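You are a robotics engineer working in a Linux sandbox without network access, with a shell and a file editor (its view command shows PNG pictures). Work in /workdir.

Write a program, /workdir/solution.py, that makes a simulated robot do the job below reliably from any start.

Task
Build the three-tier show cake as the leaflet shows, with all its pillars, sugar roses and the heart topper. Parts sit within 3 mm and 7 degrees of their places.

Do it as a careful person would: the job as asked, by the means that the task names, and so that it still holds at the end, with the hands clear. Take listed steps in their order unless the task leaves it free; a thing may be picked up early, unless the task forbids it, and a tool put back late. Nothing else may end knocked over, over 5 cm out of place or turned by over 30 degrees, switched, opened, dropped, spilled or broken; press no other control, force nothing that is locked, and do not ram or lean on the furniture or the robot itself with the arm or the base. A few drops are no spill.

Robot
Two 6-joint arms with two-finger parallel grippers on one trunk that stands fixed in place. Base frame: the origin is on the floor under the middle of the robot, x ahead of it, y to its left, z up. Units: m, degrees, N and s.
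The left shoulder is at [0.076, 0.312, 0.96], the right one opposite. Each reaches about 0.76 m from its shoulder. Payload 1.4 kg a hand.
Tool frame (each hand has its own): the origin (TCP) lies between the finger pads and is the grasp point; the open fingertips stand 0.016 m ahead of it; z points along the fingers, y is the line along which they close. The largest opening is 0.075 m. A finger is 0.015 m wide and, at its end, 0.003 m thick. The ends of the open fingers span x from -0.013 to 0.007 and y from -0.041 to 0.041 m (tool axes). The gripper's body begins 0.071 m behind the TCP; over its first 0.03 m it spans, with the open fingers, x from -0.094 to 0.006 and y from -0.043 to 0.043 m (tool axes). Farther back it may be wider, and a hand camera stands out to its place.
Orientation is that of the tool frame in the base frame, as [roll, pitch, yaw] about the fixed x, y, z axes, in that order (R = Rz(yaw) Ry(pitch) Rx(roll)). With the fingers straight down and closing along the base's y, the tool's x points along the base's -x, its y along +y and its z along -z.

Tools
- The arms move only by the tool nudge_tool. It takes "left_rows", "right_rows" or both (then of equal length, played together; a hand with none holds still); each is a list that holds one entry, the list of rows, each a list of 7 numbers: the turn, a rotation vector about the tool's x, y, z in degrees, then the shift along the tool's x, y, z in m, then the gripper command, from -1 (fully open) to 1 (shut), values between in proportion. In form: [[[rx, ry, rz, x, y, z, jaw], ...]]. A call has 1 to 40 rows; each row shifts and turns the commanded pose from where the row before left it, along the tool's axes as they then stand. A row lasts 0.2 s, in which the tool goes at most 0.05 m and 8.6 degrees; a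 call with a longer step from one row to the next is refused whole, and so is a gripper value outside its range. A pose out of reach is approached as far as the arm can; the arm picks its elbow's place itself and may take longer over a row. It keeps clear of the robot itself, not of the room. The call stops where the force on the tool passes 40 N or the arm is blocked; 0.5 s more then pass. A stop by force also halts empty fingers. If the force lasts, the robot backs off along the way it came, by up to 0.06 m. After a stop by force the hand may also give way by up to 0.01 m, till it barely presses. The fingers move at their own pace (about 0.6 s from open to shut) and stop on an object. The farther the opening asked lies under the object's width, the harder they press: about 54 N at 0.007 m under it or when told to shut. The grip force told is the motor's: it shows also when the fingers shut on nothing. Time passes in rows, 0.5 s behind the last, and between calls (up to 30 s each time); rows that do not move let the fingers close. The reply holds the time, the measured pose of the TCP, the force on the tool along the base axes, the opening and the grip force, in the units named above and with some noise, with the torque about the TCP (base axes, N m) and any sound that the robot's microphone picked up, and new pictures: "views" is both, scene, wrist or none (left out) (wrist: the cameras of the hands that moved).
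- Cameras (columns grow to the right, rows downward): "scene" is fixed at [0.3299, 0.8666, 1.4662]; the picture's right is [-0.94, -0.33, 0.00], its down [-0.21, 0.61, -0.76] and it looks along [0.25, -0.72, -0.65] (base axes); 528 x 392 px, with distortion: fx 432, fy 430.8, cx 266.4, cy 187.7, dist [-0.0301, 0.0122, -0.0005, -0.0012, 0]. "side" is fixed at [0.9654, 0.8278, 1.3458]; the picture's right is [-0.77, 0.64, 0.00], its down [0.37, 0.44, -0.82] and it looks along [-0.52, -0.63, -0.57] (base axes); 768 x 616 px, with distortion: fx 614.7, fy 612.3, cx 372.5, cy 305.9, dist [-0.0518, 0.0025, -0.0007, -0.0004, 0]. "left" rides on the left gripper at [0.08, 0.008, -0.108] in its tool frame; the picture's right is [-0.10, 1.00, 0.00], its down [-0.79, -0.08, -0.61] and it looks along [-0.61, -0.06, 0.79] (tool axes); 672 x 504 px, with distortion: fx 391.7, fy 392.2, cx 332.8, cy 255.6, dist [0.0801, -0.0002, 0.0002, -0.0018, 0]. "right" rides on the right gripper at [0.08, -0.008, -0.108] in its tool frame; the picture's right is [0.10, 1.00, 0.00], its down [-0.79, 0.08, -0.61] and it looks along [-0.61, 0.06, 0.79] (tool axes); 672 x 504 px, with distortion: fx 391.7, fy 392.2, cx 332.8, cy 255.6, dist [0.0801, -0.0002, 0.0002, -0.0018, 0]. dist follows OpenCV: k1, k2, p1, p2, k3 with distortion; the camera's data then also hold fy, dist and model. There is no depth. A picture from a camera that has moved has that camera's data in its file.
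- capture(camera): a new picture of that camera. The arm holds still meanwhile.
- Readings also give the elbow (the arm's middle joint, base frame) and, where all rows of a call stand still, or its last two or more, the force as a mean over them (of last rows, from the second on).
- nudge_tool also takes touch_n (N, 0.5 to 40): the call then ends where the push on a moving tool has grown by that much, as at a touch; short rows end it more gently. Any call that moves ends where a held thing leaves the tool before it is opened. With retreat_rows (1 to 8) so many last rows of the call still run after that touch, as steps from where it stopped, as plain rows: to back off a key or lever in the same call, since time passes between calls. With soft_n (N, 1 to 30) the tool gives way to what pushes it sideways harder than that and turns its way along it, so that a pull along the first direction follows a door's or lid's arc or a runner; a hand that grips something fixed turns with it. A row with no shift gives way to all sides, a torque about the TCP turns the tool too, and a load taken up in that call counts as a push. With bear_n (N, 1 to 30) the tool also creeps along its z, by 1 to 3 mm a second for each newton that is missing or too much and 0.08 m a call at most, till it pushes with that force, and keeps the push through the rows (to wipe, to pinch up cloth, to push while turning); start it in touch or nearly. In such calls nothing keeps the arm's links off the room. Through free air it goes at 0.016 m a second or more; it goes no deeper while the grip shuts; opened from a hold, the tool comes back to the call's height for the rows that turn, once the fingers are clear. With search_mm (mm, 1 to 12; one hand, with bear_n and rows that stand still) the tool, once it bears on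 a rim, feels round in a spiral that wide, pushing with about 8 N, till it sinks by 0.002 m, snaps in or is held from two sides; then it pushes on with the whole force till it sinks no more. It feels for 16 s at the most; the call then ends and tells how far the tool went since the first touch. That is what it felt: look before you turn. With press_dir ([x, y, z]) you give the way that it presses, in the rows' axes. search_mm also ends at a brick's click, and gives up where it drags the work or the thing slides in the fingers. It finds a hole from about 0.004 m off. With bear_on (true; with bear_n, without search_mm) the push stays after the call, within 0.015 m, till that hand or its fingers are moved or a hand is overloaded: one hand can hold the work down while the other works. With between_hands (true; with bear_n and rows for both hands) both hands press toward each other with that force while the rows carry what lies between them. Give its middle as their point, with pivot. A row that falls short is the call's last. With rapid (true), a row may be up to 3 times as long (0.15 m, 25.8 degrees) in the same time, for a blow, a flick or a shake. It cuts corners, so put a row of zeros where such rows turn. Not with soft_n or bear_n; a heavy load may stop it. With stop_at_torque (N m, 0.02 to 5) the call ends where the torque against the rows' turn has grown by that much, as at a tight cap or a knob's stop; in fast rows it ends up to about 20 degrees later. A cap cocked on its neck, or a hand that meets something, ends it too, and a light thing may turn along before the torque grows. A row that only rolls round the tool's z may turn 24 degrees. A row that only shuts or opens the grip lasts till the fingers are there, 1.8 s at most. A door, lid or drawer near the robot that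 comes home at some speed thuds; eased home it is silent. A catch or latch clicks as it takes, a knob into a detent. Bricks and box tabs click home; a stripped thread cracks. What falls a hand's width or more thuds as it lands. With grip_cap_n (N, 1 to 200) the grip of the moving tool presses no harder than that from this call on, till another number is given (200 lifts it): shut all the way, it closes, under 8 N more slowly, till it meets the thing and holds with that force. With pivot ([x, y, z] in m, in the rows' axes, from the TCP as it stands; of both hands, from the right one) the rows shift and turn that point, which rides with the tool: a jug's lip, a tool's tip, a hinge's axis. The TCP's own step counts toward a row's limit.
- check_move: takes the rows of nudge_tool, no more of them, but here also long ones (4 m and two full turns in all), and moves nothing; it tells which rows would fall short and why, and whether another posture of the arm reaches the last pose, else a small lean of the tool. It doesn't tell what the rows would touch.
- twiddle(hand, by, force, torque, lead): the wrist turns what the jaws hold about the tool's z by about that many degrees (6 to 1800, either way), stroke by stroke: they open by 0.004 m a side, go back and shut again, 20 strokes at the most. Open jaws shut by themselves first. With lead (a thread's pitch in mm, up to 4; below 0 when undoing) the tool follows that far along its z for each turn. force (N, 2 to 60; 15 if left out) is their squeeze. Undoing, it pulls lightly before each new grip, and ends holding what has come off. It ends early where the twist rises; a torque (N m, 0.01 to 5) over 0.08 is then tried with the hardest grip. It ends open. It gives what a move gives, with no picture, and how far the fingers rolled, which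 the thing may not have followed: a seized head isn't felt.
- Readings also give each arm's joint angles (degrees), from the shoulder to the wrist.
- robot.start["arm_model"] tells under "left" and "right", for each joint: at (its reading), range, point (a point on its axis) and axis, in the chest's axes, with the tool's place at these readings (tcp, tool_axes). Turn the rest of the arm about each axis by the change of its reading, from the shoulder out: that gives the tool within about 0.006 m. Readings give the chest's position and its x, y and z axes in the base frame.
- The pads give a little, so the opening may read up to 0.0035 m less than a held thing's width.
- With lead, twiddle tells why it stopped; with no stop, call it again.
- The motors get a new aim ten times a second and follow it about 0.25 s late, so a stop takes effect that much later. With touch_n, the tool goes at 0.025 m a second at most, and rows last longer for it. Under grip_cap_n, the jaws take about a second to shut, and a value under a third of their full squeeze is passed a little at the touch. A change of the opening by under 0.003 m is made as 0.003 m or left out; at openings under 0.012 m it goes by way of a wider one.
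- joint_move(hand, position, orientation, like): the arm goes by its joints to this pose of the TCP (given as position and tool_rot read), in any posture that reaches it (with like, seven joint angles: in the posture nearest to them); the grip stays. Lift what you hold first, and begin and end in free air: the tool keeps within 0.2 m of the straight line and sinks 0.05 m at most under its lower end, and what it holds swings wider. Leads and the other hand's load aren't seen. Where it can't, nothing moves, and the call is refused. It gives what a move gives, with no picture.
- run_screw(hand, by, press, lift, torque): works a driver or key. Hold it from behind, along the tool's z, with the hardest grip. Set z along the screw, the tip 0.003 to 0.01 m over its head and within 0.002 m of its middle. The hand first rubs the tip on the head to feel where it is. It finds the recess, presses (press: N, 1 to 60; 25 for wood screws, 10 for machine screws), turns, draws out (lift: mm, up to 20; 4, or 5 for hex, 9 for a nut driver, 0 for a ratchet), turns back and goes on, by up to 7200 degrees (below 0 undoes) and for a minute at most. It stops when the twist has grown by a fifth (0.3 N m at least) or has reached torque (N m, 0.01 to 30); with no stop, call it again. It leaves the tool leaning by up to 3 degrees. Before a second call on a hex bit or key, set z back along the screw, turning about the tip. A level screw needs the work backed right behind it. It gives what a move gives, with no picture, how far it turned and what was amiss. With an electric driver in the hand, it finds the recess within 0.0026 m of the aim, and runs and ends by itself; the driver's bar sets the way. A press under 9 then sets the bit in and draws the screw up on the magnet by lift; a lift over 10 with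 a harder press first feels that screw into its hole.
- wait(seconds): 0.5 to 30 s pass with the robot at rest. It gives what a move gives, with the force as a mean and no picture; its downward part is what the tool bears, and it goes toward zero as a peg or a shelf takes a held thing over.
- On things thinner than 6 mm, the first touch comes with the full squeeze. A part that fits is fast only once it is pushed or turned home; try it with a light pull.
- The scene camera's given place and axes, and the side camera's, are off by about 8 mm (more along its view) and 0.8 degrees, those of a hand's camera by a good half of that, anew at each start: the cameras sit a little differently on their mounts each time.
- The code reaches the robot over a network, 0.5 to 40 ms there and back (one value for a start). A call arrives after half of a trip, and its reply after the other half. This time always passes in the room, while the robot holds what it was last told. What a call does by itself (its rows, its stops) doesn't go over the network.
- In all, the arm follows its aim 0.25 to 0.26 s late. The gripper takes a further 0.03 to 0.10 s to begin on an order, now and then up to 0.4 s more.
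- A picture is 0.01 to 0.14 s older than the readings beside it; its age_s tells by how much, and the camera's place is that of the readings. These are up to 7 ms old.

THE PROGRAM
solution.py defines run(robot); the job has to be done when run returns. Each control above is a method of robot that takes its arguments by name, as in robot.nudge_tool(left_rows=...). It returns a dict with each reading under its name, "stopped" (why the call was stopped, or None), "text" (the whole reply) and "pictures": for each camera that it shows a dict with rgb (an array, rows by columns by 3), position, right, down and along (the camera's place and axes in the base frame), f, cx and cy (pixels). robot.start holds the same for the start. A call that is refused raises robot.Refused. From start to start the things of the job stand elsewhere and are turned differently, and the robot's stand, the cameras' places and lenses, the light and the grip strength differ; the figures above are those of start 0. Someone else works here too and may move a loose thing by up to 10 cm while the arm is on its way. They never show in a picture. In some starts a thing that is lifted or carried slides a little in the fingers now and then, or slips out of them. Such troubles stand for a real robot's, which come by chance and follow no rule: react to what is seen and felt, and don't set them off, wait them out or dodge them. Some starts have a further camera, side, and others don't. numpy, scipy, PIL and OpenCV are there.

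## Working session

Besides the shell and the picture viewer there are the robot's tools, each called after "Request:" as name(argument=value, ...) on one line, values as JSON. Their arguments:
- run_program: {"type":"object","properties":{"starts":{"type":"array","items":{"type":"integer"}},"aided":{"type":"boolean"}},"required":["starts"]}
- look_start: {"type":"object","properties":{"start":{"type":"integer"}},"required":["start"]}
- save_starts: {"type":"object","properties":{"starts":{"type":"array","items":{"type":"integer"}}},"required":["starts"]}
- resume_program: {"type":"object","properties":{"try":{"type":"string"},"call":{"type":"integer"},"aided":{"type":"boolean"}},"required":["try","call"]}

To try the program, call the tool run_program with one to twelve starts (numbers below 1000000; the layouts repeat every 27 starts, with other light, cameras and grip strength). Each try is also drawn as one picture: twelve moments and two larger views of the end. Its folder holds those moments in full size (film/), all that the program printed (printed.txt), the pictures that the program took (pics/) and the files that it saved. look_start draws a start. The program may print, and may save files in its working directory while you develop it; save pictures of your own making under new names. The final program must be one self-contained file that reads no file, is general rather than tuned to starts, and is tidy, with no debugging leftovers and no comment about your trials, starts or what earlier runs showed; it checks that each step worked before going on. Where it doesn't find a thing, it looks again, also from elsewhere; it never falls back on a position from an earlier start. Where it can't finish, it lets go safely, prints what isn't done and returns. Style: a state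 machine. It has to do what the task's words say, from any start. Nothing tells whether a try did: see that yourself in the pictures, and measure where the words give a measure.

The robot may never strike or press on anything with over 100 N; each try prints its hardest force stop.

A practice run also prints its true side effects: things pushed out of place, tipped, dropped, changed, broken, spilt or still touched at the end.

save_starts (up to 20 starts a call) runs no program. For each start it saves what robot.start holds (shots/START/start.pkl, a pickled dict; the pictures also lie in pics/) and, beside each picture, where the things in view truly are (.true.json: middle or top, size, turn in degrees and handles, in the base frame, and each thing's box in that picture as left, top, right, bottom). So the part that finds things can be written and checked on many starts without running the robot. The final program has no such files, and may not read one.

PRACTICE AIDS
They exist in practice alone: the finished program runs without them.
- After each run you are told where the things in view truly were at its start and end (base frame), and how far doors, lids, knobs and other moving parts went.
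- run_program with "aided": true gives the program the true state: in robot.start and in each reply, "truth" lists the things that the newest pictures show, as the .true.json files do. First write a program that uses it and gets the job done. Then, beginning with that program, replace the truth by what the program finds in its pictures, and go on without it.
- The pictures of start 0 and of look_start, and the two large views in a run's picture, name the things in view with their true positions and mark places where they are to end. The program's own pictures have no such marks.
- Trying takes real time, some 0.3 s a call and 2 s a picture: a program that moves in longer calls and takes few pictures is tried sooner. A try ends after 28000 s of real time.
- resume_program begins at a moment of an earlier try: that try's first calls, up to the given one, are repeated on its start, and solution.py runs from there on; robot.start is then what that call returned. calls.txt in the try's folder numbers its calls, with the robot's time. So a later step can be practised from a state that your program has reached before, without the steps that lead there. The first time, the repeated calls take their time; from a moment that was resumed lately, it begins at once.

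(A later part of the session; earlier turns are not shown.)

```bash
cd /workdir && cat src/50_sight.py src/55_things.py
```

```text
# ---------------------------------------------------------------- fitting shapes to pictures

def hidden(eye, points, solids):
    """Whether any of the solids lies between the eye and each point."""
    covered, points = np.zeros(len(points), bool), points + 4 * MM * unit(eye - points)
    for solid in solids:
        back = inverse(solid.pose)
        local_eye, local_points = apply(back, eye), apply(back, points)
        for hull in solid.shape.hulls:
            covered |= hull.hides(local_eye, local_points, solid.halo)
    return covered


class Sight:
    """A picture together with the frame of its camera; fits the belief to the edges in it."""
    EDGE_NOISE = 1.6
    CANDIDATES = 5
    ROUND = ('board', 'cake', 'plate')

    def __init__(self, picture, camera, solids):
        self.picture, self.camera, self.solids, self.belief = picture, camera, solids, camera.belief
        self.random = np.random.default_rng(0)
        self.shares = {}

    @property
    def eye(self):
        return self.camera.pose[:3, 3]

    def pixels(self, points):
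        return self.picture.project(apply(inverse(self.camera.pose), points))

    def outline(self, body, spacing):
        """The body's edges in the base frame, about `spacing` pixels apart."""
        pose, eye = body.pose, self.eye
        step = spacing * max(length(pose[:3, 3] - eye), 0.1) / self.picture.focal[0]
        return body.shape.edges(apply(inverse(pose), eye), step).placed(pose)

    def edges(self, body, spacing=7.0):
        """Those of the body's edges that the picture shows."""
        edges, eye = self.outline(body, spacing), self.eye
        ahead = (edges.points - eye) @ self.camera.pose[:3, 2] > 0.03
        edges = edges[ahead & self.picture.holds(self.pixels(edges.points))]
        return edges[~hidden(eye, edges.points, [solid for solid in self.solids if solid is not body])]

    def normals(self, edges):
        """The edges' pixels, their normals in the picture, and how a shift of each point moves it along those."""
        pixels = self.pixels(edges.points)
        flow = np.stack([(self.pixels(edges.points + 1e-5 * axis) - pixels) / 1e-5 for axis in np.eye(3)], -1)
        normal = unit(np.einsum('nij,nj->ni', flow, edges.along))[:, ::-1] * [1, -1]
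        normal *= np.where(np.einsum('ni,nij,nj->n', normal, flow, edges.outward) < 0, -1, 1)[:, None]
        return pixels, normal, np.einsum('ni,nij->nj', normal, flow)

    def candidates(self, edges, pixels, normal, reach):
        """The best few edges of the picture along each normal: their offsets and merits."""
        offsets = np.arange(-reach - 3, reach + 4)
        line = pixels[:, None] + offsets[:, None] * normal[:, None]
        side = 2 * normal[:, None, ::-1] * [1, -1]
        tones = [lookup(self.picture.tone, line + k * side) for k in (-1, 0, 1)]
        tone = sum(tones) / 3
        across = length(tone[:, 4:-2] - tone[:, 2:-4])
        strength = np.maximum(across - 0.35 * length(tones[2] - tones[0])[:, 3:-3], 0)
        merit = strength ** 2 / (strength ** 2 + 0.45 ** 2)
        fall = np.zeros_like(merit)
        for names, sign in ((edges.inner, 1), (edges.outer, -1)):
            for material in sorted(set(names) - {''}):
                rows = (names == material) & (edges.inner != edges.outer)
                like = lookup(self.picture.likeness(material), line[rows])
                fall[rows] += sign * (like[:, :-6] + like[:, 1:-5] - like[:, 5:-1] - like[:, 6:]) / 2
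        merit *= np.interp(fall, [-0.3, 0.0, 0.4], [0.05, 0.35, 1.0])
        before, here, after = across[:, :-2], across[:, 1:-1], across[:, 2:]
        peak = (here > before) & (here >= after) & self.picture.holds(line[:, 4:-4], 2)
        exact = offsets[4:-4] + 0.5 * (before - after) / np.minimum(before - 2 * here + after, -1e-6)
        merit = np.where(peak, merit[:, 1:-1], 0)
        best = np.argsort(-merit * np.exp(-0.3 * (offsets[4:-4] / reach) ** 2), axis=1)[:, :self.CANDIDATES]
        return np.take_along_axis(np.where(peak, exact, 0), best, 1), np.take_along_axis(merit, best, 1)

    def match(self, slope, offsets, merits, blur, centre, starts, width):
        """Errors (in units of the prior) that bring the most edge points onto candidates."""
        guesses, noise = np.array(starts), self.EDGE_NOISE ** 2 + 4 * blur ** 2
        for sigma in np.r_[np.geomspace(width, 0.9, 7), [0.9] * 3]:
            window = sigma ** 2 + blur ** 2
            miss = offsets - (guesses @ slope.T)[..., None]
            likely = merits * np.exp(-0.5 * miss ** 2 / window[:, None])
            total = likely.sum(2)
            weight = total / (total + 0.06) / (noise + sigma ** 2 - 0.81)
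            aim = (likely * offsets).sum(2) / np.maximum(total, 1e-12)
            weighted = weight[:, None] * slope.T
            guesses = np.linalg.solve(weighted @ slope + np.eye(len(centre)),
                                      weighted @ aim[..., None] + centre[:, None])[..., 0]
        worth = 0.4 * np.log(total + 0.06).sum(1) - 0.5 * ((guesses - centre) ** 2).sum(1)
        best = np.argmax(worth)
        return guesses[best], weight[best], total[best]

    def fit(self, bodies, round_only=False):
        """Corrects the belief; tells which share of the bodies' edge points fits (0 if too few are in view)."""
        root = self.belief.root()
        state = self.search(bodies, root)
        for attempt, most_doubt in enumerate((10.0, 3.0, 1.5, 1.0)):
            pieces = [self.edges(body) for body in bodies]
            pieces = [piece[np.isin(piece.label, self.ROUND) | (not round_only)] for piece in pieces]
            edges, owner = Edges.join(pieces), np.repeat(np.arange(len(bodies)), [len(piece.points) for piece in pieces])
            if len(owner) < 12:
                return 0.0
            pixels, normal, pull = self.normals(edges)
            twist, own = np.c_[pull, np.cross(edges.points, pull)], self.camera.slope()
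            slope = np.concatenate([twist[owner == i] @ (body.slope() - own) for i, body in enumerate(bodies)]) @ root
            doubt = min(np.percentile(length(slope), 80), most_doubt)
            offsets, merits = self.candidates(edges, pixels, normal, int(3 * doubt + 4))
            _, sizes, axes = np.linalg.svd(slope, full_matrices=False)
            axes = axes[sizes > 0.02]
            starts = self.random.normal(size=(1 if attempt > 1 else 24, len(axes)))
            starts *= np.minimum(1, doubt * np.sqrt(len(owner) / 3) / sizes[:len(axes)])
            starts[0] = 0
            step, weight, total = self.match(slope @ axes.T, offsets, merits, edges.blur * length(pull), -axes @ state,
                                             starts, max(1.2, doubt * 0.5))
            self.belief.correct(root @ (step @ axes))
            state += step @ axes
        self.belief.covariance = root @ np.linalg.solve((slope.T * weight) @ slope + np.eye(len(state)), root.T)
        self.shares = {body: (total[owner == i] > 0.08).mean() for i, body in enumerate(bodies) if (owner == i).sum() > 7}
        return (total > 0.08).mean()

    def search(self, bodies, root):
        """Where the doubt is too wide for edges to be matched, moves the belief to where the colours fit."""
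        state = np.zeros(root.shape[1])
        for narrowing in (1.0, 0.25):
            centre = bodies[0].pose[:3, 3]
            slope = adjoint(offset(*-centre)) @ (bodies[0].slope() - self.camera.slope()) @ root
            axes = np.linalg.svd(slope, full_matrices=False)[2]
            doubt = narrowing * np.linalg.norm(slope[:3], 2)
            if doubt < 0.02 * length(centre - self.eye):
                break
            score, best = self.colour_score(bodies, doubt), np.zeros((1, len(axes)))
            for scale, count in ((1.1, int(np.clip(doubt / (0.03 * MM), 400, 4000))), (0.15, 400), (0.05, 200)):
                steps = best[np.arange(count) % len(best)] + narrowing * scale * self.random.normal(size=(count, len(axes)))
                twists = steps @ axes @ slope.T
                worth = score(frame(turn(twists[:, 3:]), centre + twists[:, :3]) @ offset(*-centre))
                best = steps[np.argsort(0.004 * length(steps + axes @ state) ** 2 - worth)[:8]]
            self.belief.correct(root @ (best[0] @ axes))
            state += best[0] @ axes
        return state

    def colour_score(self, bodies, doubt):
        """A function that tells how well the bodies' colours fit after each of many rigid motions."""
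        edges = Edges.join([self.outline(body, 14.0) for body in bodies])
        edges = edges[edges.outer != 'dark']
        eye, to_camera, depth = self.eye, inverse(self.camera.pose), np.clip(doubt / 5, 5 * MM, 10 * MM)
        across = unit(np.cross(edges.along, edges.points - eye))
        across *= np.where((across * edges.outward).sum(1) < 0, -1, 1)[:, None]
        columns, rows = np.meshgrid(*(np.arange(0, size + 8, 8) for size in self.picture.size))
        far = (length(bodies[0].pose[:3, 3] - eye) + 2 * doubt) * self.picture.rays(np.c_[columns.ravel(), rows.ravel()])
        free = ~hidden(eye, apply(self.camera.pose, far), [solid for solid in self.solids if solid not in bodies])
        free = np.float32(free).reshape(rows.shape)
        maps = {name: cv2.GaussianBlur(self.picture.likeness(name), (0, 0), 2.0) for name in sorted(set(edges.inner))}

        def score(motions):
            if len(motions) > 500:
                return np.r_[score(motions[:500]), score(motions[500:])]
            motions, total = to_camera @ motions, np.zeros(len(motions))
            for name, like in maps.items():
                points, step = edges.points[edges.inner == name], across[edges.inner == name]
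                for inward, outward in ((0.4, 0.4), (0.7, 1.0)):
                    inside, outside = (self.picture.project(apply(motions, points + k * depth * step))
                                       for k in (-inward, outward))
                    seen = self.picture.holds(inside) * self.picture.holds(outside)
                    seen = seen * lookup(free, inside / 8) * lookup(free, outside / 8)
                    total += (seen * (lookup(like, inside) - lookup(like, outside))).sum(1)
            return total / max(2 * len(edges.points), 1)
        return score

    def support(self, bodies):
        """How well the picture bears out the edges that aren't round about a cake's axis."""
        edges = Edges.join([self.edges(body, 3.0) for body in bodies])
        edges = edges[~np.isin(edges.label, self.ROUND)]
        if not len(edges.points):
            return 0.0
        offsets, merits = self.candidates(edges, *self.normals(edges)[:2], 5)
        return ((merits * np.exp(-0.5 * (offsets / 2) ** 2)).max(1) - 0.1).sum()


# ---------------------------------------------------------------- the parts and how they may be held

TABLE = 0.74
OPEN = 75 * MM
ON_TABLE = spread((1, 1, 0), (0, 0, 1))
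AZIMUTHS = np.arange(0, 360, 5)


class Part(Body):
    """A thing that goes onto the cake. Its origin lies in the middle of the face that it rests on."""
    symmetry = len(AZIMUTHS)
    peg_spots = [CENTRE]
    back_off = (25 * MM, 25 * MM)
    seat = None
    play = spread((0.3, 0.3, 0.2), (0.6, 0.6, 0))

    def __init__(self, belief, name):
        super().__init__(belief, name, None, offset(z=TABLE + RISER_HEIGHT * MM), ON_TABLE, self.shape_when(loose=False))

    def rest_on(self, seat, yaw):
        self.seat, seat.part, self.shape = seat, self, self.shape_when(loose=False)
        self.attach(seat.parent, seat.value @ frame(about_z(wrap(yaw, 360 / self.symmetry))), self.play)

    def ride_in(self, hand):
        if self.seat:
            self.seat.part = self.seat = None
        self.shape, hand.load = self.shape_when(loose=True), self
        self.attach(hand.tool, inverse(hand.tool.pose) @ self.pose, spread(0.8, 1.5))

    @property
    def peg_tips(self):
        return np.array([(*spot, -self.peg) for spot in self.peg_spots])

    @property
    def corners(self):
        return np.concatenate([hull.corners for hull in self.shape.hulls] + [self.peg_tips])

    def approach(self, grasps):
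        """Where the open hand comes from, and goes back to."""
        return moved(grasps, self.back_off[1] * UP - self.back_off[0] * grasps[..., :3, 2])

    @staticmethod
    def pinches(tilts, pad, tip_heights):
        """Grips that have the part's axis run through the point `pad` of the tool and the fingertips at a height."""
        rotation = tool_rotation(0.0, tilts)
        position = -rotate(rotation, np.array(pad) * MM)
        position[:, 2] = tip_heights * MM - rotate(rotation, np.array([6.5, 0, 15.5]) * MM)[:, 2]
        return frame(about_z(AZIMUTHS)) @ frame(rotation, position)[:, None]


class Rose(Part):
    peg, squeeze = 22 * MM, 30.0

    def __init__(self, belief, colour):
        self.colour, self.width = colour, (36 if colour == 'red' else 26) * MM
        self.height, self.opening = self.width * 0.73, self.width + 20 * MM
        super().__init__(belief, colour + ' rose')

    def shape_when(self, loose):
        return rose_shape(self.colour, self.width / MM, loose)

    def grips(self):
        tilts = np.arange(15.0, 76, 4)
        grips = self.pinches(tilts, (-3, 0, 8), self.height / MM - 13.5)
        return grips, np.repeat(((tilts - 42) / 25)[:, None] ** 2, len(AZIMUTHS), 1)


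class Pillar(Part):
    peg, width, opening, squeeze = 26 * MM, 24 * MM, 44 * MM, 40.0

    def __init__(self, belief, name, height):
        self.height = height * MM
        super().__init__(belief, name)

    def shape_when(self, loose):
        return pillar_shape(self.height / MM, loose)

    def grips(self):
        tilts, depths = combinations(np.arange(20, 85, 4), (26, 34))
        grips = self.pinches(tilts, (-3, 0, -2), self.height / MM - depths)
        return grips, np.repeat((((tilts - 45) / 25) ** 2 + (34 - depths) / 30)[:, None], len(AZIMUTHS), 1)


class Heart(Part):
    symmetry, peg, width, height, opening, squeeze = 2, 22 * MM, 48 * MM, 55 * MM, 68 * MM, 20.0
    play = spread((0.3, 0.3, 0.2), (0.6, 0.6, 5))

    def shape_when(self, loose):
        return heart_shape(loose)

    def grips(self):
        """By its two edges, from about straight in front or behind."""
        tilts = np.arange(20.0, 89, 3)
        skew = np.abs(wrap(AZIMUTHS, 180))
        cost = ((tilts[:, None] - 45) / 25) ** 2 + np.where(skew <= 5, (skew / 5) ** 2, np.inf)
        return self.pinches(tilts, (-3, 0, 4), 43.5 - 11.5 * np.cos(tilts * DEG) - 9.5 * np.sin(tilts * DEG)), cost


class Tier(Part):
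    symmetry, peg, opening, squeeze = 3, 11 * MM, OPEN, 40.0
    pegs_seen = False
    back_off = (42 * MM, 0.0)
    play = spread((0.8, 0.8, 0.3), (0.3, 0.3, 1))

    def __init__(self, belief, name, size, peg_spots, hole_spots):
        self.size, self.peg_spots, self.hole_spots = size, peg_spots, hole_spots
        self.height = self.width = size[2] * MM
        super().__init__(belief, name)

    def shape_when(self, loose):
        return tier_shape(*self.size, self.peg_spots, self.hole_spots)

    def grips(self):
        """Aslant, with one finger on the upper edge of the icing and one under the rim of the plate."""
        plate, radius, height = self.size
        tilts, rolls = combinations(np.arange(56, 80, 3), (-90, 90))
        rotation = tool_rotation(0.0, tilts, rolls)
        middle = np.array([-(plate + radius - 2) / 2, 0, height / 2]) * MM
        grips = frame(about_z(AZIMUTHS)) @ frame(rotation, middle + rotate(rotation, np.array([4, 0, 2]) * MM))[:, None]
        beside_peg = np.abs(wrap(AZIMUTHS, 120)) > 40
        return grips, ((tilts[:, None] - 70) / 8) ** 2 + 0.5 * beside_peg


class Rack(Body):
    def __init__(self, belief, name, hole):
        super().__init__(belief, name, None, offset(z=TABLE), ON_TABLE, rack_shape(hole, []))
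        self.hole = hole
        self.seats = [Seat(name, self, spot, RACK_HEIGHT) for spot in RACK_SPOTS]

    def show_empty_holes(self):
        self.shape = rack_shape(self.hole, [seat.value[:2, 3] for seat in self.seats if not seat.part])


class Seat(Solid):
    """Where a part rests on another thing, and the part that rests there."""

    def __init__(self, name, support, spot, height):
        super().__init__(support, offset(*spot, height * MM), None)
        self.name, self.part = name, None
```

```bash
cd /workdir && cat src/60_hand.py src/70_plan.py
```

```text
# ---------------------------------------------------------------- the arms

class Trouble(Exception):
    """A step didn't work."""


class Hand:
    """One arm with its gripper and camera. Poses given to it are true ones, not read ones."""
    SLACK = spread(1.5, 0.25)
    LINK_RADIUS = 42 * MM
    FRICTION = np.radians([0.12, 0.4, 0.15, 0.2, 0.25, 0.15])

    def __init__(self, robot, belief, side):
        self.robot, self.belief, self.side = robot, belief, side
        self.chain = Chain(robot.start, side)
        self.joints = Joints(belief, self.chain)
        self.tool = Body(belief, 'tool', self.joints, np.eye(4), self.SLACK)
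        self.reading = self.chain.tool
        self.take_readings(robot.start)
        self.command, self.opening, self.home, self.load = self.reading, self.gap, self.angles, None
        self.mount = inverse(self.reading) @ Picture(robot.start['pictures'][side]).read_pose
        self.camera = Body(belief, 'camera', self.tool, self.mount, spread((2.6, 2.8, 5.5), 0.4))
        self.palm_shapes, self.palm_balls = (palm_shape(), camera_shape(self.mount[:3, 3])), palm_balls(self.mount[:3, 3])
        self.finger_shapes = {sign: finger_shape(sign, (sign > 0) == (side == 'left')) for sign in (-1, 1)}
        self.bones = [(1, *self.chain.points[1:3]), (2, *self.chain.points[2:4]), (3, self.chain.points[3], self.chain.wrist)]
        corners = np.array(list(itertools.product((-1, 1), repeat=3))) * self.LINK_RADIUS * 0.85
        self.bone_shapes = [Shape([], [Hull(np.r_[first + corners, last + corners] / MM)]) for _, first, last in self.bones]

    @property
    def angles(self):
        return self.joints.angles

    def take_readings(self, reply):
        rotation = Rotation.from_euler('xyz', reply[self.side + '_tool_rot'], degrees=True).as_matrix()
        self.gap, self.squeeze = reply[self.side + '_finger_gap'], reply[self.side + '_grip_force']
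        self.force = np.array(reply[self.side + '_contact_force'])
        self.note_pose(frame(rotation, reply[self.side + '_position']))

    def note_pose(self, reading):
        """What pictures told of the arm's slack holds the less the farther it moves."""
        distance, angle = apart(self.reading, reading)
        keep = np.exp(-distance / 0.12 - angle / 40)
        self.belief.forget(self.tool.slot, self.SLACK, keep)
        self.tool.value = blend(np.eye(4), self.tool.value, keep)
        angles = self.chain.solve(reading)
        self.reading = reading
        if np.isfinite(angles).all():
            self.joints.angles = angles

    def picture(self):
        picture = Picture(self.robot.capture(camera=self.side)['pictures'][self.side])
        self.note_pose(picture.read_pose @ inverse(self.mount))
        return picture

    def solve(self, goals):
        """Joint readings at which the tool truly stands at these poses."""
        return self.chain.solve(inverse(self.joints.stand) @ goals @ inverse(self.tool.value)) - self.joints.value

    def pose_at(self, angles):
        return self.joints.links(angles)[..., 5, :, :] @ self.chain.tool @ self.tool.value

    def solids(self, angles=None):
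        """The arm's shapes, now or in another posture; the two fingers and the palm come first."""
        tool = self.tool if angles is None else Solid(None, self.pose_at(angles), None)
        links = self.joints.links(self.angles if angles is None else angles)
        return ([Solid(tool, offset(y=sign * self.gap / 2), shape, 1.5 * MM) for sign, shape in self.finger_shapes.items()]
                + [Solid(tool, np.eye(4), shape, 3 * MM) for shape in self.palm_shapes]
                + [Solid(None, links[bone[0]], shape, 5 * MM) for bone, shape in zip(self.bones, self.bone_shapes)])

    def balls(self, angles, gap):
        """For each posture the centres of balls that cover the arm and its load, their radii and wanted clearances."""
        finger = finger_balls() + (0, gap / 2, 0, 0, 0)
        rows = np.r_[finger, finger * (1, -1, 1, 1, 1), self.palm_balls]
        if self.load:
            points = apply(self.load.value, self.load.corners)
            rows = np.r_[rows, np.c_[points, np.tile((0, 3 * MM), (len(points), 1))]]
        links = self.joints.links(angles)
        centres = [apply(links[:, 5] @ self.chain.tool @ self.tool.value, rows[:, :3])]
        for (link, first, last), shares in zip(self.bones, ((0.7,), np.arange(0, 1, 0.2), (0.0, 1.0))):
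            centres.append(apply(links[:, link], first + np.outer(shares, last - first)))
        centres = np.concatenate(centres, 1)
        extra = np.ones(centres.shape[1] - len(rows))
        return centres, np.r_[rows[:, 3], extra * self.LINK_RADIUS], np.r_[rows[:, 4], extra * 12 * MM]

    def play(self, poses, **options):
        """Sends the arm through poses as its motors read them, one for each row."""
        jaw = float(np.clip(1 - 2 * self.opening / OPEN, -1, 1))
        for first in range(0, len(poses), 40):
            steps = inverse(np.array([self.command, *poses[first:first + 40]])[:-1]) @ poses[first:first + 40]
            rows = np.c_[turn_vector(steps[:, :3, :3]) / DEG, steps[:, :3, 3], np.full(len(steps), jaw)]
            reply = self.robot.nudge_tool(**{self.side + '_rows': [rows.tolist()]}, views='none', **options)
            self.command = poses[first:first + 40][-1]
            self.take_readings(reply)
            distance, angle = apart(self.command, self.reading)
            if reply['stopped'] or distance > 45 * MM or angle > 10:
                self.command = self.reading
                raise Trouble(f'the {self.side} arm stopped: {reply["stopped"] or "it lags behind"}')

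    @staticmethod
    def stepped(first, last, pace, swing=7.0):
        distance, angle = apart(first, last)
        count = int(max(distance / pace, angle / swing)) + 1
        return blend(first, last, np.arange(1, count + 1) / count)

    def follow(self, postures):
        """Moves straight in joint space through the postures."""
        pace, swing = (25 * MM, 6.0) if self.load else (40 * MM, 8.0)
        poses = [self.command]
        for first, last in zip([self.angles, *postures], postures):
            fine = self.chain.forward(np.linspace(first, last, int(np.abs(last - first).max() / DEG) + 2))
            for pose, following in zip(fine[1:], [*fine[2:], None]):
                if following is None or max(np.divide(apart(poses[-1], following), (pace, swing))) > 1:
                    poses.extend(self.stepped(poses[-1], pose, 45 * MM, 8.4))
        self.play(np.array(poses[1:] + poses[-1:] * 3))

    def slide(self, goal, pace=12 * MM, **options):
        """Moves straight to a pose, leading each joint by as much as its friction holds it back."""
        angles = self.solve(goal)
        if self.chain.leeway(angles) < -4:
            raise Trouble(f'a pose lies out of the {self.side} arm\'s reach')
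        way, lead = np.sign(angles - self.angles), np.nan_to_num(self.chain.solve(self.command) - self.angles)
        needed = way * np.clip(way * lead, self.FRICTION, 2 * DEG)
        lead = lead + (needed - lead) * smooth_step(np.abs(angles - self.angles), 0.04 * DEG, 0.2 * DEG)
        aim = self.chain.forward(np.clip(angles + lead, self.chain.low - 4 * DEG, self.chain.high))
        self.play(np.r_[self.stepped(self.command, aim, pace), [aim] * 2], **options)

    def settle(self, goal, across=0.6 * MM, height=1.2 * MM, pace=12 * MM, rounds=7):
        """Slides again and again until the readings say that the tool is there."""
        for _ in range(rounds):
            miss = goal[:3, 3] - self.tool.pose[:3, 3]
            if length(miss[:2]) < across and abs(miss[2]) < height and apart(goal, self.tool.pose)[1] < 1:
                return
            self.slide(goal, pace)

    def grip(self, opening, force=None):
        self.opening = opening
        self.play(np.array([self.command] * (3 if force else 1)), **({'grip_cap_n': force} if force else {}))


# ---------------------------------------------------------------- planning

def fixture(*boxes):
    return Solid(None, np.eye(4), Shape([], [Hull.box(*spans) for spans in boxes]))


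TABLE_TOP = fixture(((400, 1500), (-1000, 1000), (0, TABLE / MM)))
TRUNK = fixture(((-150, 150), (-450, 450), (0, 865)), ((-100, 60), (-60, 60), (0, 1600)))
BOUNDS = fixture(((800, 1500), (-1000, 1000), (0, 1600)), ((-300, 1500), (680, 1000), (0, 1600)),
                 ((-300, 1500), (-1000, -680), (0, 1600)))
ROOM = [TABLE_TOP, TRUNK, BOUNDS]
HOVER = 18 * MM


def clearance(hand, angles, gap, obstacles, margin=0.0):
    """For each posture the arm's least clearance, as a multiple of the wanted one (3 at the most)."""
    centres, radii, needs = hand.balls(np.atleast_2d(angles), gap)
    ratio = np.full(centres.shape[:2], 3.0)
    for solid in obstacles:
        local = apply(inverse(solid.pose), centres)
        wanted = np.maximum(needs, margin) + 8 * solid.halo
        for hull in solid.shape.hulls:
            rows, balls = np.nonzero(length(local - hull.middle) < hull.radius + radii + 3 * wanted)
            room = hull.distance(local[rows, balls]) - radii[balls]
            ratio[rows, balls] = np.minimum(ratio[rows, balls], room / wanted[balls])
    return ratio.min(1)


def strain(hand, poses, gap, obstacles, margin=0.0):
    """What it costs the arm to stand at each pose: much near a joint's end or an obstacle."""
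    angles = hand.solve(poses.reshape(-1, 4, 4))
    leeway = hand.chain.leeway(angles)
    cost, within = np.full(len(angles), np.inf), leeway > 5
    if within.any():
        room = clearance(hand, angles[within], gap, obstacles, margin)
        cost[within] = (np.where(room > 0.5, np.maximum(1.6 - room, 0) ** 2 * 4, np.inf)
                        + 3 * np.maximum(1 - leeway[within] / 30, 0) ** 2)
    return cost.reshape(poses.shape[:-2])


def handling_cost(hand, part, pose, cost, obstacles):
    """Adds what it costs to come to each grip of a part at this pose with open fingers, and to lift it."""
    grasps, across = pose @ part.grips()[0], -pose[1, 3] * np.sign(hand.chain.points[0, 1])
    cost, approach = cost + 100 * max(across, 0) ** 2, part.approach(grasps)
    stages = ((grasps, part.opening), (approach, part.opening), (moved(grasps, (part.peg + HOVER) * UP), part.width),
              (moved(grasps, (approach - grasps)[..., :3, 3] / 2), part.opening))
    for poses, gap in stages:
        possible = np.isfinite(cost)
        cost[possible] += strain(hand, poses[possible], gap, obstacles) / 2
    return cost


def by_turn(taking, setting):
    """Costs of a transfer for each turn of the part on its new seat, each kind of grip and each side."""
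    return np.array([taking + np.roll(setting, -turns, 1) for turns in range(len(AZIMUTHS))])


class Transfer:
    """The cheapest way for a hand to take a part and set it on a seat; `onward` prices each turn that it may have there."""

    def __init__(self, hand, part, seat, taking, setting, onward):
        total = by_turn(taking, setting) + onward[:, None, None]
        turns, style, side = np.unravel_index(np.argmin(total), total.shape)
        self.hand, self.part, self.seat = hand, part, seat
        self.cost, self.grip, self.yaw = total[turns, style, side], part.grips()[0][style, side], AZIMUTHS[turns]

    def rest(self, height=0.0):
        """The part's pose on the seat, or at a height over it."""
        return self.seat.pose @ frame(about_z(self.yaw), height * UP)

    def carried(self, height):
        """The tool's pose with the held part at a height over the seat."""
        return self.rest(height) @ inverse(self.part.value)


def plan_transfer(hands, part, seat, spare_seats, obstacles):
    """The first leg of the cheapest way to the seat: straight there, or to a spare seat for a new grip."""
    grip_cost = part.grips()[1]
    free = np.zeros_like(grip_cost)
    fitting = np.where(AZIMUTHS % (360 / part.symmetry) == 0, 0, np.inf)
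    taking = {hand: handling_cost(hand, part, part.pose, grip_cost, obstacles) for hand in hands}
    setting = {hand: handling_cost(hand, part, seat.pose, np.where(np.isfinite(grip_cost), 0, np.inf), obstacles)
               for hand in hands}
    plans = [Transfer(hand, part, seat, taking[hand], setting[hand], fitting) for hand in hands]
    if min(plan.cost for plan in plans) > 8:
        rest = {hand: (by_turn(grip_cost, setting[hand]) + fitting[:, None, None]).min(0) for hand in hands}
        for spare in spare_seats:
            there = {hand: handling_cost(hand, part, spare.pose, free, obstacles) for hand in hands}
            onward = np.min([by_turn(rest[hand], there[hand]).min((1, 2)) for hand in hands], 0) + 8
            plans += [Transfer(hand, part, spare, taking[hand], there[hand], onward) for hand in hands]
    return min(plans, key=lambda plan: plan.cost)


def plan_view(hand, targets, elevations, distance, obstacles, blockers, other_eye=None):
    """A posture from which the hand's camera sees the targets, across the line of sight of `other_eye`; or None."""
    aim = targets.mean(0)
    azimuth, elevation, scale, side, dip = combinations(range(-120, 121, 10), elevations, (0.85, 1, 1.2, 1.45),
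                                                        (-18, 0, 18), (17, 27))
    rotation = tool_rotation(azimuth + side, 90 - elevation - dip)
    eyes = aim - (distance * scale)[:, None] * tool_rotation(azimuth, 90 - elevation)[:, :, 2]
    poses = frame(rotation, eyes - rotate(rotation, hand.camera.value[:3, 3]))
    cost = (strain(hand, poses, OPEN, obstacles, 15 * MM) + 6 * np.log(scale) ** 2 + (side / 30) ** 2
            + np.abs(elevation - elevations[0]) / 20)
    cost += (azimuth / 40) ** 2 if other_eye is None else 4 * (unit(eyes - aim) @ unit(other_eye - aim)) ** 2
    angles = hand.solve(poses)
    cost += 0.5 * np.nan_to_num(length(angles - hand.angles))
    best, least = None, np.inf
    for i in np.argsort(cost)[:250]:
        if cost[i] >= least:
            break
        total = cost[i] + 8 * hidden(eyes[i], targets, blockers).mean()
        if total < least:
            best, least = angles[i], total
    return best


def plan_route(hand, goal, obstacles):
    """Postures to pass through on the way to the goal, clear of the obstacles; or None."""
    margin, gap = 18 * MM, max(hand.gap, hand.opening)
    if hand.chain.leeway(goal) < 1 or clearance(hand, goal, gap, obstacles)[0] < 0.4:
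        return None
    ends = hand.pose_at(np.array([hand.angles, goal]))
    end_room = 0.85 * clearance(hand, np.array([hand.angles, goal]), gap, obstacles, margin) - 0.1
    poses = blend(*ends, np.array([0, 0.5, 1]))
    inward = unit((hand.chain.points[0] - poses[:, :3, 3]) * (1, 1, 0))
    vias = [moved(poses, back * inward + rise * UP) for back in (0, 0.06, 0.14) for rise in (0, 0.04, 0.1, 0.18)]
    vias = np.r_[hand.solve(np.concatenate(vias)), [hand.home, (hand.home + goal) / 2, (hand.home + hand.angles) / 2]]
    vias = vias[hand.chain.leeway(vias) > 4]
    nodes = np.r_[[hand.angles, goal], vias[clearance(hand, vias, gap, obstacles, margin) > 0.6]]

    def passable(first, last):
        angles = np.linspace(first, last, int(np.abs(last - first).max() / (1.5 * DEG)) + 2)
        tools = hand.pose_at(angles)
        if isinstance(hand.load, Tier) and (tools @ hand.load.value)[:, 2, 2].min() < np.cos(15 * DEG):
            return False
        wanted = (end_room + length(tools[:, None, :3, 3] - ends[:, :3, 3]) / (80 * MM)).min(1)
        return (clearance(hand, angles, gap, obstacles, margin) >= np.minimum(wanted, 1)).all()

    weights, checked = length(nodes[:, None] - nodes) + 0.15, set()
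    while True:
        previous = dijkstra(weights, indices=1, return_predecessors=True)[1]
        route = [0]
        while route[-1] > 1 or route == [0]:
            route.append(previous[route[-1]])
        if route[-1] < 0:
            return None
        for leg in zip(route, route[1:]):
            if leg not in checked and not passable(*nodes[list(leg)]):
                weights[leg] = weights[leg[::-1]] = np.inf
                break
            checked.add(leg)
        else:
            return list(nodes[route[1:]])
```

```bash
cd /workdir && cat src/80_bench.py src/90_build.py; cat dev/wrap.py dev/tail.sh; ls runs runs/012* | head -60
```

```text
# ---------------------------------------------------------------- the bench

class Bench:
    """The things on the table as far as the pictures have shown them, and the hands that look at them."""
    GOOD, FAIR = 0.7, 0.52
    STANDING = [spread((shift, shift, 0), (0, 0, angle)) for shift, angle in ((0.4, 0.3), (5, 4), (50, 10))]
    UNKNOWN = [spread((130, 130, 0), (0, 0, 10))]
    HELD = [spread((0.3, 0.1, 0.3), (0.5, 0.8, 0.4)), spread((3, 0.5, 3), (4, 7, 2)), spread((8, 1, 8), (8, 20, 6))]
    SURVEY = [(0.55, 0.1), (0.55, -0.08), (0.53, 0.36), (0.53, -0.33), (0.66, 0.33), (0.66, -0.33), (0.45, 0.2), (0.45, -0.2)]
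    UNSEEN = fixture(((400, 800), (-600, 600), (0, TABLE / MM + 110)))

    def __init__(self, robot):
        self.belief = belief = Belief()
        self.hands = [Hand(robot, belief, side) for side in ('left', 'right')]
        self.large = Body(belief, 'large tier', None, offset(z=TABLE), ON_TABLE, large_shape())
        self.racks = pillars, flowers = Rack(belief, 'pillar rack', BIG_HOLE), Rack(belief, 'flower rack', SMALL_HOLE)
        self.medium = Tier(belief, 'medium tier', MEDIUM_SIZE, LONG_PILLAR_SPOTS, SHORT_PILLAR_SPOTS)
        self.small = Tier(belief, 'small tier', SMALL_SIZE, SHORT_PILLAR_SPOTS, [])
        self.risers = [Solid(tier, offset(z=-RISER_HEIGHT * MM), riser_shape()) for tier in (self.medium, self.small)]
        loose = [Pillar(belief, *kind) for kind in [('long pillar', LONG_PILLAR), ('short pillar', SHORT_PILLAR)] * 3]
        loose += [Heart(belief, kind) if kind == 'heart' else Rose(belief, kind)
                  for kind in ('red', 'pink', 'pink', 'yellow', 'heart', 'pink')]
        for part, seat in zip(loose, pillars.seats + flowers.seats):
            part.rest_on(seat, 0.0)
        self.parts = loose + [self.medium, self.small]
        self.missing = [self.large, *self.racks, self.medium, self.small]
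        for hand in self.hands:
            fingers = hand.solids()[:2]
            Sight(Picture(robot.start['pictures'][hand.side]), hand.camera, fingers).fit(fingers)

    @property
    def things(self):
        return [self.large, *self.racks, *self.parts]

    @property
    def solids(self):
        return [solid for solid in self.things + self.risers if not any(map(solid.rides_on, self.missing))]

    def other(self, hand):
        return self.hands[hand is self.hands[0]]

    def obstacles(self, *but):
        return ROOM + [self.UNSEEN] * bool(self.missing) + [solid for solid in self.solids if solid not in but]

    def travel(self, hand, goal):
        """Takes an arm to a posture; the other arm makes way if it has to."""
        other = self.other(hand)
        route = plan_route(hand, goal, self.obstacles(hand.load) + other.solids())
        if route is None and not other.load and length(other.angles - other.home) > 0.1 and goal is not hand.home:
            self.travel(other, other.home)
            route = plan_route(hand, goal, self.obstacles(hand.load) + other.solids())
        if route is None:
            raise Trouble(f'the {hand.side} arm finds no clear way')
        hand.follow(route)

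    def view(self, hand, targets, elevations, distance, keep_clear=(), blockers=(), other_eye=None):
        """Takes the hand's camera to where it sees the targets; tells whether there is such a place."""
        goal = plan_view(hand, targets, elevations, distance, self.obstacles() + list(keep_clear),
                         self.solids + list(blockers), other_eye)
        if goal is not None:
            hand.opening = OPEN
            self.travel(hand, goal)
        return goal is not None

    def sight(self, hand):
        picture = hand.picture()
        return Sight(picture, hand.camera, self.solids + hand.solids()[:3] + self.other(hand).solids())

    def track(self, sight, thing, doubts):
        """Fits a thing with all that it carries, giving it more and more play; tells whether it was made out."""
        family = [thing] + [part for part in self.parts if part.rides_on(thing) and part is not thing]
        start = best = self.belief.snapshot()
        best_share = self.FAIR
        for rung, doubt in enumerate(doubts):
            self.belief.restore(start)
            thing.loosen(doubt)
            if doubt[5] > 8 * DEG and thing in (self.large, self.medium, self.small):
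                sight.fit([thing], round_only=True)
                self.find_turn(sight, family)
            share = sight.fit(family)
            if share - 0.09 * rung > best_share:
                best, best_share = self.belief.snapshot(), share - 0.09 * rung
            if share > self.GOOD:
                break
        self.belief.restore(best)
        return best is not start

    def find_turn(self, sight, family):
        """Turns a cake about its axis to where its holes, its pegs and the parts on it fit best."""
        cake, start, turns = family[0], family[0].value, np.arange(-60, 60, 2.5)
        support = []
        for degrees in turns:
            cake.value = start @ frame(about_z(degrees))
            support.append(sight.support(family))
        cake.value = start @ frame(about_z(turns[np.argmax(np.array(support) - 0.002 * np.abs(turns))]))

    def survey(self, spots):
        """Looks down at places on the table, and again at what was only glimpsed, until nothing is missing."""
        spots = list(spots)
        for _ in range(len(spots) + 6):
            if not self.missing or not spots:
                return
            x, y = spots.pop(0)
            hand = self.hands[int(y < 0)]
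            if not self.view(hand, np.array([[x, y, TABLE + 0.03]]), (55, 45, 65), 0.4):
                continue
            sight = self.sight(hand)
            for thing in self.things:
                if not thing.parent and thing not in self.missing and self.in_view(sight, thing) > 0.5:
                    self.track(sight, thing, self.STANDING)
            for thing in list(self.missing):
                glimpse = self.discover(sight, thing, (x, y))
                if glimpse is not None and all(length(glimpse - spot) > 0.06 for spot in [(x, y), *spots]):
                    spots.append(glimpse)

    @staticmethod
    def in_view(sight, thing):
        """Which share of a thing's outline lies in the picture and clear of the arms."""
        points = sight.outline(thing, 7.0).points
        arms = [solid for solid in sight.solids if solid.halo]
        return np.mean(sight.picture.holds(sight.pixels(points)) & ~hidden(sight.eye, points, arms))

    def discover(self, sight, thing, spot):
        """Searches a picture for a missing thing; tells its place if too little of it shows to be sure."""
        start = self.belief.snapshot()
        thing.attach(None, frame(thing.value[:3, :3], (*spot, thing.value[2, 3])), ON_TABLE)
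        family = [solid for solid in self.things if solid.rides_on(thing)]
        sight.solids += family
        glimpse = thing.pose[:2, 3] if self.track(sight, thing, self.UNKNOWN) else None
        if (glimpse is not None and self.in_view(sight, thing) > 0.55
                and np.mean([sight.shares.get(body, 0) > self.FAIR for body in family]) > 0.7):
            self.missing.remove(thing)
            return None
        del sight.solids[-len(family):]
        self.belief.restore(start)
        return glimpse


# ---------------------------------------------------------------- the job

class Builder:
    """The state machine: each state does one step, checks it and names the next state."""

    def __init__(self, robot):
        self.bench = bench = Bench(robot)
        steps = (('red rose', bench.large, [CENTRE], LARGE_HEIGHT),
                 ('pink rose', bench.large, ROSE_SPOTS, LARGE_HEIGHT),
                 ('long pillar', bench.large, LONG_PILLAR_SPOTS, LARGE_HEIGHT),
                 ('medium tier', bench.large, [CENTRE], LARGE_HEIGHT + LONG_PILLAR),
                 ('yellow rose', bench.medium, [CENTRE], MEDIUM_HEIGHT),
                 ('short pillar', bench.medium, SHORT_PILLAR_SPOTS, MEDIUM_HEIGHT),
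                 ('small tier', bench.medium, [CENTRE], MEDIUM_HEIGHT + SHORT_PILLAR),
                 ('heart', bench.small, [CENTRE], SMALL_HEIGHT))
        self.seats = [Seat(name, support, spot, height) for name, support, spots, height in steps for spot in spots]
        self.plan = self.post = None

    def run(self):
        state = self.survey
        while state:
            try:
                state = state()
            except Trouble as trouble:
                print(trouble)
                state = None

    @property
    def hand(self):
        return self.plan.hand

    @property
    def watcher(self):
        return self.bench.other(self.plan.hand)

    @property
    def part(self):
        return self.plan.part

    @staticmethod
    def base_of(solid):
        while solid.parent:
            solid = solid.parent
        return solid

    def look(self, hand, standing):
        """Takes a picture and fits a standing thing and the held part to it; tells whether each was made out."""
        bench = self.bench
        sight = bench.sight(hand)
        found = bench.track(sight, self.base_of(standing), bench.STANDING)
        return found, bool(self.hand.load) and bench.track(sight, self.part, bench.HELD)

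    def survey(self):
        bench = self.bench
        bench.survey(bench.SURVEY)
        if bench.missing:
            raise Trouble('not found: ' + ', '.join(thing.name for thing in bench.missing))
        return self.choose

    def choose(self):
        bench = self.bench
        seat = next((seat for seat in self.seats if not seat.part), None)
        if not seat:
            return self.finish
        plans = []
        for part in bench.parts:
            if part.name == seat.name and part.seat not in self.seats:
                spare = [place for place in part.seat.parent.seats if place.part in (None, part)] if part.seat else []
                plans.append(plan_transfer(bench.hands, part, seat, spare, bench.obstacles(part)))
        self.plan = min(plans, key=lambda plan: plan.cost)
        if not np.isfinite(self.plan.cost):
            raise Trouble(f'no hand can bring the {seat.name} to its place')
        return self.find_pegs if self.part is bench.small and not bench.small.pegs_seen else self.post_watcher

    def find_pegs(self):
        """The small tier's turn shows only in its pegs, from nearly level with the table."""
        bench, tier = self.bench, self.part
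        hand = bench.hands[int(tier.pose[1, 3] < 0)]
        ring = apply(tier.pose, np.c_[ring_of(length(np.array(tier.peg_spots[0])), range(0, 360, 20)), np.full(18, -7 * MM)])
        if not bench.view(hand, ring, (4, 2, 6, 9), 0.19):
            raise Trouble('no view of the pegs')
        sight = bench.sight(hand)
        tier.pegs_seen = bench.track(sight, tier, [spread((2, 2, 0), (0, 0, 30))])
        return self.choose

    def reach(self):
        hand, part, plan = self.hand, self.part, self.plan
        hand.opening = part.opening
        self.bench.travel(hand, hand.solve(part.approach(part.pose @ plan.grip)))
        expected = part.pose
        if not self.look(hand, part)[0]:
            raise Trouble(f'the {part.name} is not to be seen')
        return self.choose if apart(expected, part.pose)[0] > 15 * MM else self.grasp

    def watch(self):
        """The other hand's camera takes up a view of the seat from the side."""
        hand, part, plan = self.hand, self.part, self.plan
        seated, grasp = plan.rest() @ plan.grip, part.pose @ plan.grip
        hovering = moved(seated, (part.peg + 7 * MM) * UP)
        future = [hand.solids(hand.solve(pose)) for pose in (hovering, seated, part.approach(seated), grasp, part.approach(grasp))]
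        heights, elevations, distance = ((2, 9), (4, 0, 8, 12), 0.25) if isinstance(part, Tier) else ((2, 9, 17, 26), (25, 15, 35, 5), 0.2)
        targets = np.concatenate([apply(plan.rest(part.peg + height * MM), part.peg_tips) for height in heights])
        self.bench.view(self.watcher, targets, elevations, distance, sum(future, []), future[0], (hovering @ hand.camera.value)[:3, 3])
        self.post = self.watcher.angles

    def post_watcher(self):
        self.watch()
        expected = self.plan.seat.pose
        if not self.look(self.watcher, self.plan.seat)[0]:
            raise Trouble(f'the place of the {self.part.name} is not to be seen')
        return self.choose if apart(expected, self.plan.seat.pose)[0] > 15 * MM else self.reach

    def grasp(self):
        hand, part, plan = self.hand, self.part, self.plan
        for share, tolerance in ((0.0, 2.5 * MM), (0.35, 1.2 * MM), (1.0, 1.5 * MM)):
            grasp = part.pose @ plan.grip
            hand.settle(blend(part.approach(grasp), grasp, share), tolerance, 1.2 * tolerance)
            if share and not self.look(hand, part)[0]:
                raise Trouble(f'the {part.name} is not to be seen')
        hand.settle(part.pose @ plan.grip, 1.2 * MM)
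        hand.grip(0.0, part.squeeze)
        if abs(hand.gap - part.width) > 9 * MM:
            raise Trouble(f'the fingers missed the {part.name}')
        for riser in self.bench.risers:
            if riser.parent is part:
                riser.parent, riser.value = None, riser.pose
        part.ride_in(hand)
        return self.lift

    def lift(self):
        hand, part = self.hand, self.part
        start = hand.tool.pose
        for height in (0.5 * part.peg, part.peg + HOVER):
            hand.slide(moved(start, height * UP), 8 * MM)
        for rack in self.bench.racks:
            rack.show_empty_holes()
        if not self.bench.track(self.bench.sight(hand), part, self.bench.HELD[1:]):
            raise Trouble(f'the {part.name} is not to be seen in the hand')
        return self.carry

    def carry(self):
        self.bench.travel(self.hand, self.hand.solve(self.plan.carried(self.part.peg + HOVER)))
        if length(self.watcher.angles - self.post) > 0.05:
            self.watch()
        return self.align

    def align(self):
        hand, part, plan = self.hand, self.part, self.plan
        height = part.peg + 7 * MM
        for _ in range(6):
            seen = np.array([self.look(camera, plan.seat) for camera in (self.watcher, hand)])
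            if not seen.any(0).all():
                raise Trouble(f'the {part.name} or its place is not to be seen')
            miss = apply(part.pose, part.peg_tips) - apply(plan.rest(height), part.peg_tips)
            if length(miss[:, :2]).max() < 1.5 * MM and np.abs(miss[:, 2]).max() < 3 * MM:
                return self.insert
            hand.settle(plan.carried(height), 1 * MM, 2 * MM)
        raise Trouble(f'the {part.name} does not come to rest over its place')

    def insert(self):
        hand, part, plan = self.hand, self.part, self.plan
        hand.settle(plan.carried(part.peg + 2 * MM), 0.8 * MM, 2 * MM)
        for height in (part.peg - 6 * MM, part.peg / 3, -1.5 * MM):
            for _ in range(3):
                hand.slide(plan.carried(height), 4 * MM)
                above = part.pose[2, 3] - plan.rest(height)[2, 3]
                if above < 2.5 * MM:
                    break
            if above > 3.5 * MM:
                raise Trouble(f'the {part.name} does not go in')
        self.look(self.watcher, plan.seat)
        return self.release

    def release(self):
        hand, part, plan = self.hand, self.part, self.plan
        grasp = hand.tool.pose
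        hand.grip(part.opening)
        hand.load = None
        part.rest_on(plan.seat, yaw_of(inverse(plan.seat.pose) @ part.pose))
        hand.settle(grasp, 1 * MM, 1.5 * MM, rounds=3)
        for share in (0.5, 1.0):
            hand.slide(blend(grasp, part.approach(grasp), share))
        for rack in self.bench.racks:
            rack.show_empty_holes()
        self.look(self.watcher, plan.seat)
        return self.choose

    def finish(self):
        for hand in self.bench.hands:
            self.bench.travel(hand, hand.home)


def run(robot):
    Builder(robot).run()


# ================================================================ development wrapper
import time as _time, pickle as _pickle, traceback as _tb, os as _os
_LOG = open('log.txt', 'w'); _T0 = _time.time(); _REC = []; _N = dict(pic=0, call=0, ov=0); _B = [None]; _TRUTH = [[]]
def _log(*a):
    print(*a, file=_LOG, flush=True)
def _r(v, k=1000, d=1):
    return np.round(np.asarray(v, float) * k, d).tolist()
class _Robot:
    def __init__(self, robot):
        self._robot, self.start, self.Refused = robot, robot.start, robot.Refused
        _REC.append(('start', {}, self._pack(robot.start)))
    def _pack(self, r):
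        r = dict(r)
        r['pictures'] = {k: dict(v, rgb=cv2.imencode('.png', np.asarray(v['rgb']))[1] if k in ('left', 'right') and not _REC else None) for k, v in (r.get('pictures') or {}).items()}
        return r
    def __getattr__(self, name):
        def call(**kw):
            r = getattr(self._robot, name)(**kw); _N['call'] += 1
            _REC.append((name, kw, self._pack(r)))
            if name == 'capture': _N['pic'] += 1
            if r.get('truth'): _TRUTH[0] = r['truth']
            if r.get('stopped'): _log('   STOPPED', r['stopped'])
            for k in r:
                if 'sound' in k and r[k]: _log('   SOUND', r[k])
            return r
        return call
def _overlay(sight, bodies, name):
    im = (255 * (sight.picture.rgb / 255.) ** .75).astype(np.uint8)
    for b in bodies:
        for p in sight.pixels(sight.edges(b, 6.0).points):
            cv2.circle(im, (int(round(p[0] * 4)), int(round(p[1] * 4))), 3, (0, 255, 0), -1, cv2.LINE_AA, 2)
    _os.makedirs('ov', exist_ok=True)
    cv2.imwrite(name, im[::-1, ::-1, ::-1], [cv2.IMWRITE_JPEG_QUALITY, 88])
_fit0, _track0, _play0, _settle0 = Sight.fit, Bench.track, Hand.play, Hand.settle
_SH = []
def _fit(self, bodies, **kw):
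    s = _fit0(self, bodies, **kw); _SH.append(('r' if kw else '') + '%.2f' % s); return s
def _track(self, sight, thing, doubts):
    del _SH[:]; t = _time.time(); rel0 = inverse(sight.camera.pose) @ thing.pose
    ok = _track0(self, sight, thing, doubts)
    d, a = apart(rel0, inverse(sight.camera.pose) @ thing.pose); side = 'LR'[sight.camera is self.hands[1].camera]
    extra = ''
    if thing.parent: extra = ' inhand %s lean %.1f' % (_r(thing.value[:3, 3]), lean_of(thing.pose))
    low = [(b.name, round(float(v), 2)) for b, v in sight.shares.items() if v < .55]
    _log(f'   pic{_N["pic"]} {side} {thing.name}: {"ok" if ok else "FAIL"} {" ".join(_SH)} moved {d*1e3:.1f}mm {a:.1f}deg at {_r(thing.pose[:3,3])} yaw {yaw_of(thing.pose):.1f}{extra} {low or ""} {_time.time()-t:.1f}s')
    sight.drawn = getattr(sight, 'drawn', []) + [b for b in self.things if b.rides_on(thing) and ok]
    _overlay(sight, sight.drawn, f'ov/{_N["pic"]:03d}.jpg')
    return ok
def _play(self, poses, **kw):
    try: _play0(self, poses, **kw)
    finally: _log(f'      c{_N["call"]} {self.side[0].upper()} rows {len(poses)} at {_r(self.tool.pose[:3,3])} lead {_r(self.command[:3,3]-self.reading[:3,3])} gap {self.gap*1e3:.1f} sq {self.squeeze:.0f} F {_r(self.force,1,0)}')
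def _settle(self, goal, *a, **kw):
    n = _N['call']; _settle0(self, goal, *a, **kw)
    _log(f'    settle {_N["call"]-n} calls miss {_r(goal[:3,3]-self.tool.pose[:3,3])} {apart(goal,self.tool.pose)[1]:.1f}deg')
Sight.fit, Bench.track, Hand.play, Hand.settle = _fit, _track, _play, _settle
def _wrap_state(name):
    f = getattr(Builder, name)
    def g(self, *a):
        _B[0] = self; p = self.plan
        _log(f'== {name} [{_time.time()-_T0:.0f}s c{_N["call"]}]', (f'{p.part.name} {p.hand.side} tilt {np.degrees(np.arccos(-p.grip[2,2])):.0f} cost {p.cost:.1f} seat {p.seat.name}' if p and name == 'reach' else ''), *a)
        out = f(self, *a)
        if p and _TRUTH[0] and name in ('lift', 'align', 'insert', 'release', 'grasp'):
            c = [t for t in _TRUTH[0] if t['name'].split()[0] == p.part.name.split()[0]]
            if c:
                t = min(c, key=lambda t: length(np.array(t['centre'][:2]) - p.part.pose[:2, 3])); _log('    truth', t['centre'], t.get('yaw'), 'tilt', t.get('tilt'), t.get('foot_top_z'))
        return out
    g.__name__ = name; setattr(Builder, name, g)
for _n in [n for n, f in vars(Builder).items() if callable(f) and not isinstance(f, staticmethod) and f.__code__.co_argcount == 1 and n not in ('__init__', 'run', 'watch')] + [n for n in ('recover',) if hasattr(Builder, n)]:
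    _wrap_state(_n)
_run0 = run
def run(robot):
    try: _run0(_Robot(robot))
    except Exception:
        _log(_tb.format_exc()); print(_tb.format_exc()[-600:])
    finally:
        _pickle.dump(_REC, open('rec.pkl', 'wb'))
        done = sum(bool(s.part) for s in _B[0].seats) if _B[0] else 0
        _log('END', done); print(f'placed {done}/14, {_N["call"]} calls, {_N["pic"]} pictures, {_time.time()-_T0:.0f} s')
#!/bin/bash
# tail.sh run pattern [filter]: log from the last match of pattern on
f=$(ls -d /workdir/runs/$1*|head -1)/log.txt; n=$(grep -n "$2" $f | tail -${4:-1} | head -1 | cut -d: -f1); tail -n +$n $f | grep -v "${3:-^$}" | sed -E 's/ [0-9.]+s$//; s/^ +/ /' | cut -c1-165
runs:
003_start1
004_start0
005_start0
006_start0
006_start1
006_start2
006_start3
006_start4
006_start5
007_start0
008_start0
009_start0
010_start0
011_start10
011_start2
012_start10
012_start2
012_start20

runs/012_start10:
calls.txt
film
film.png
log.txt
ov
pics
printed.txt
rec.pkl
solution.py

runs/012_start2:
calls.txt
film
film.png
log.txt
ov
pics
printed.txt
rec.pkl
solution.py

runs/012_start20:
calls.txt
film
film.png
log.txt
ov
pics
printed.txt
rec.pkl
solution.py
```

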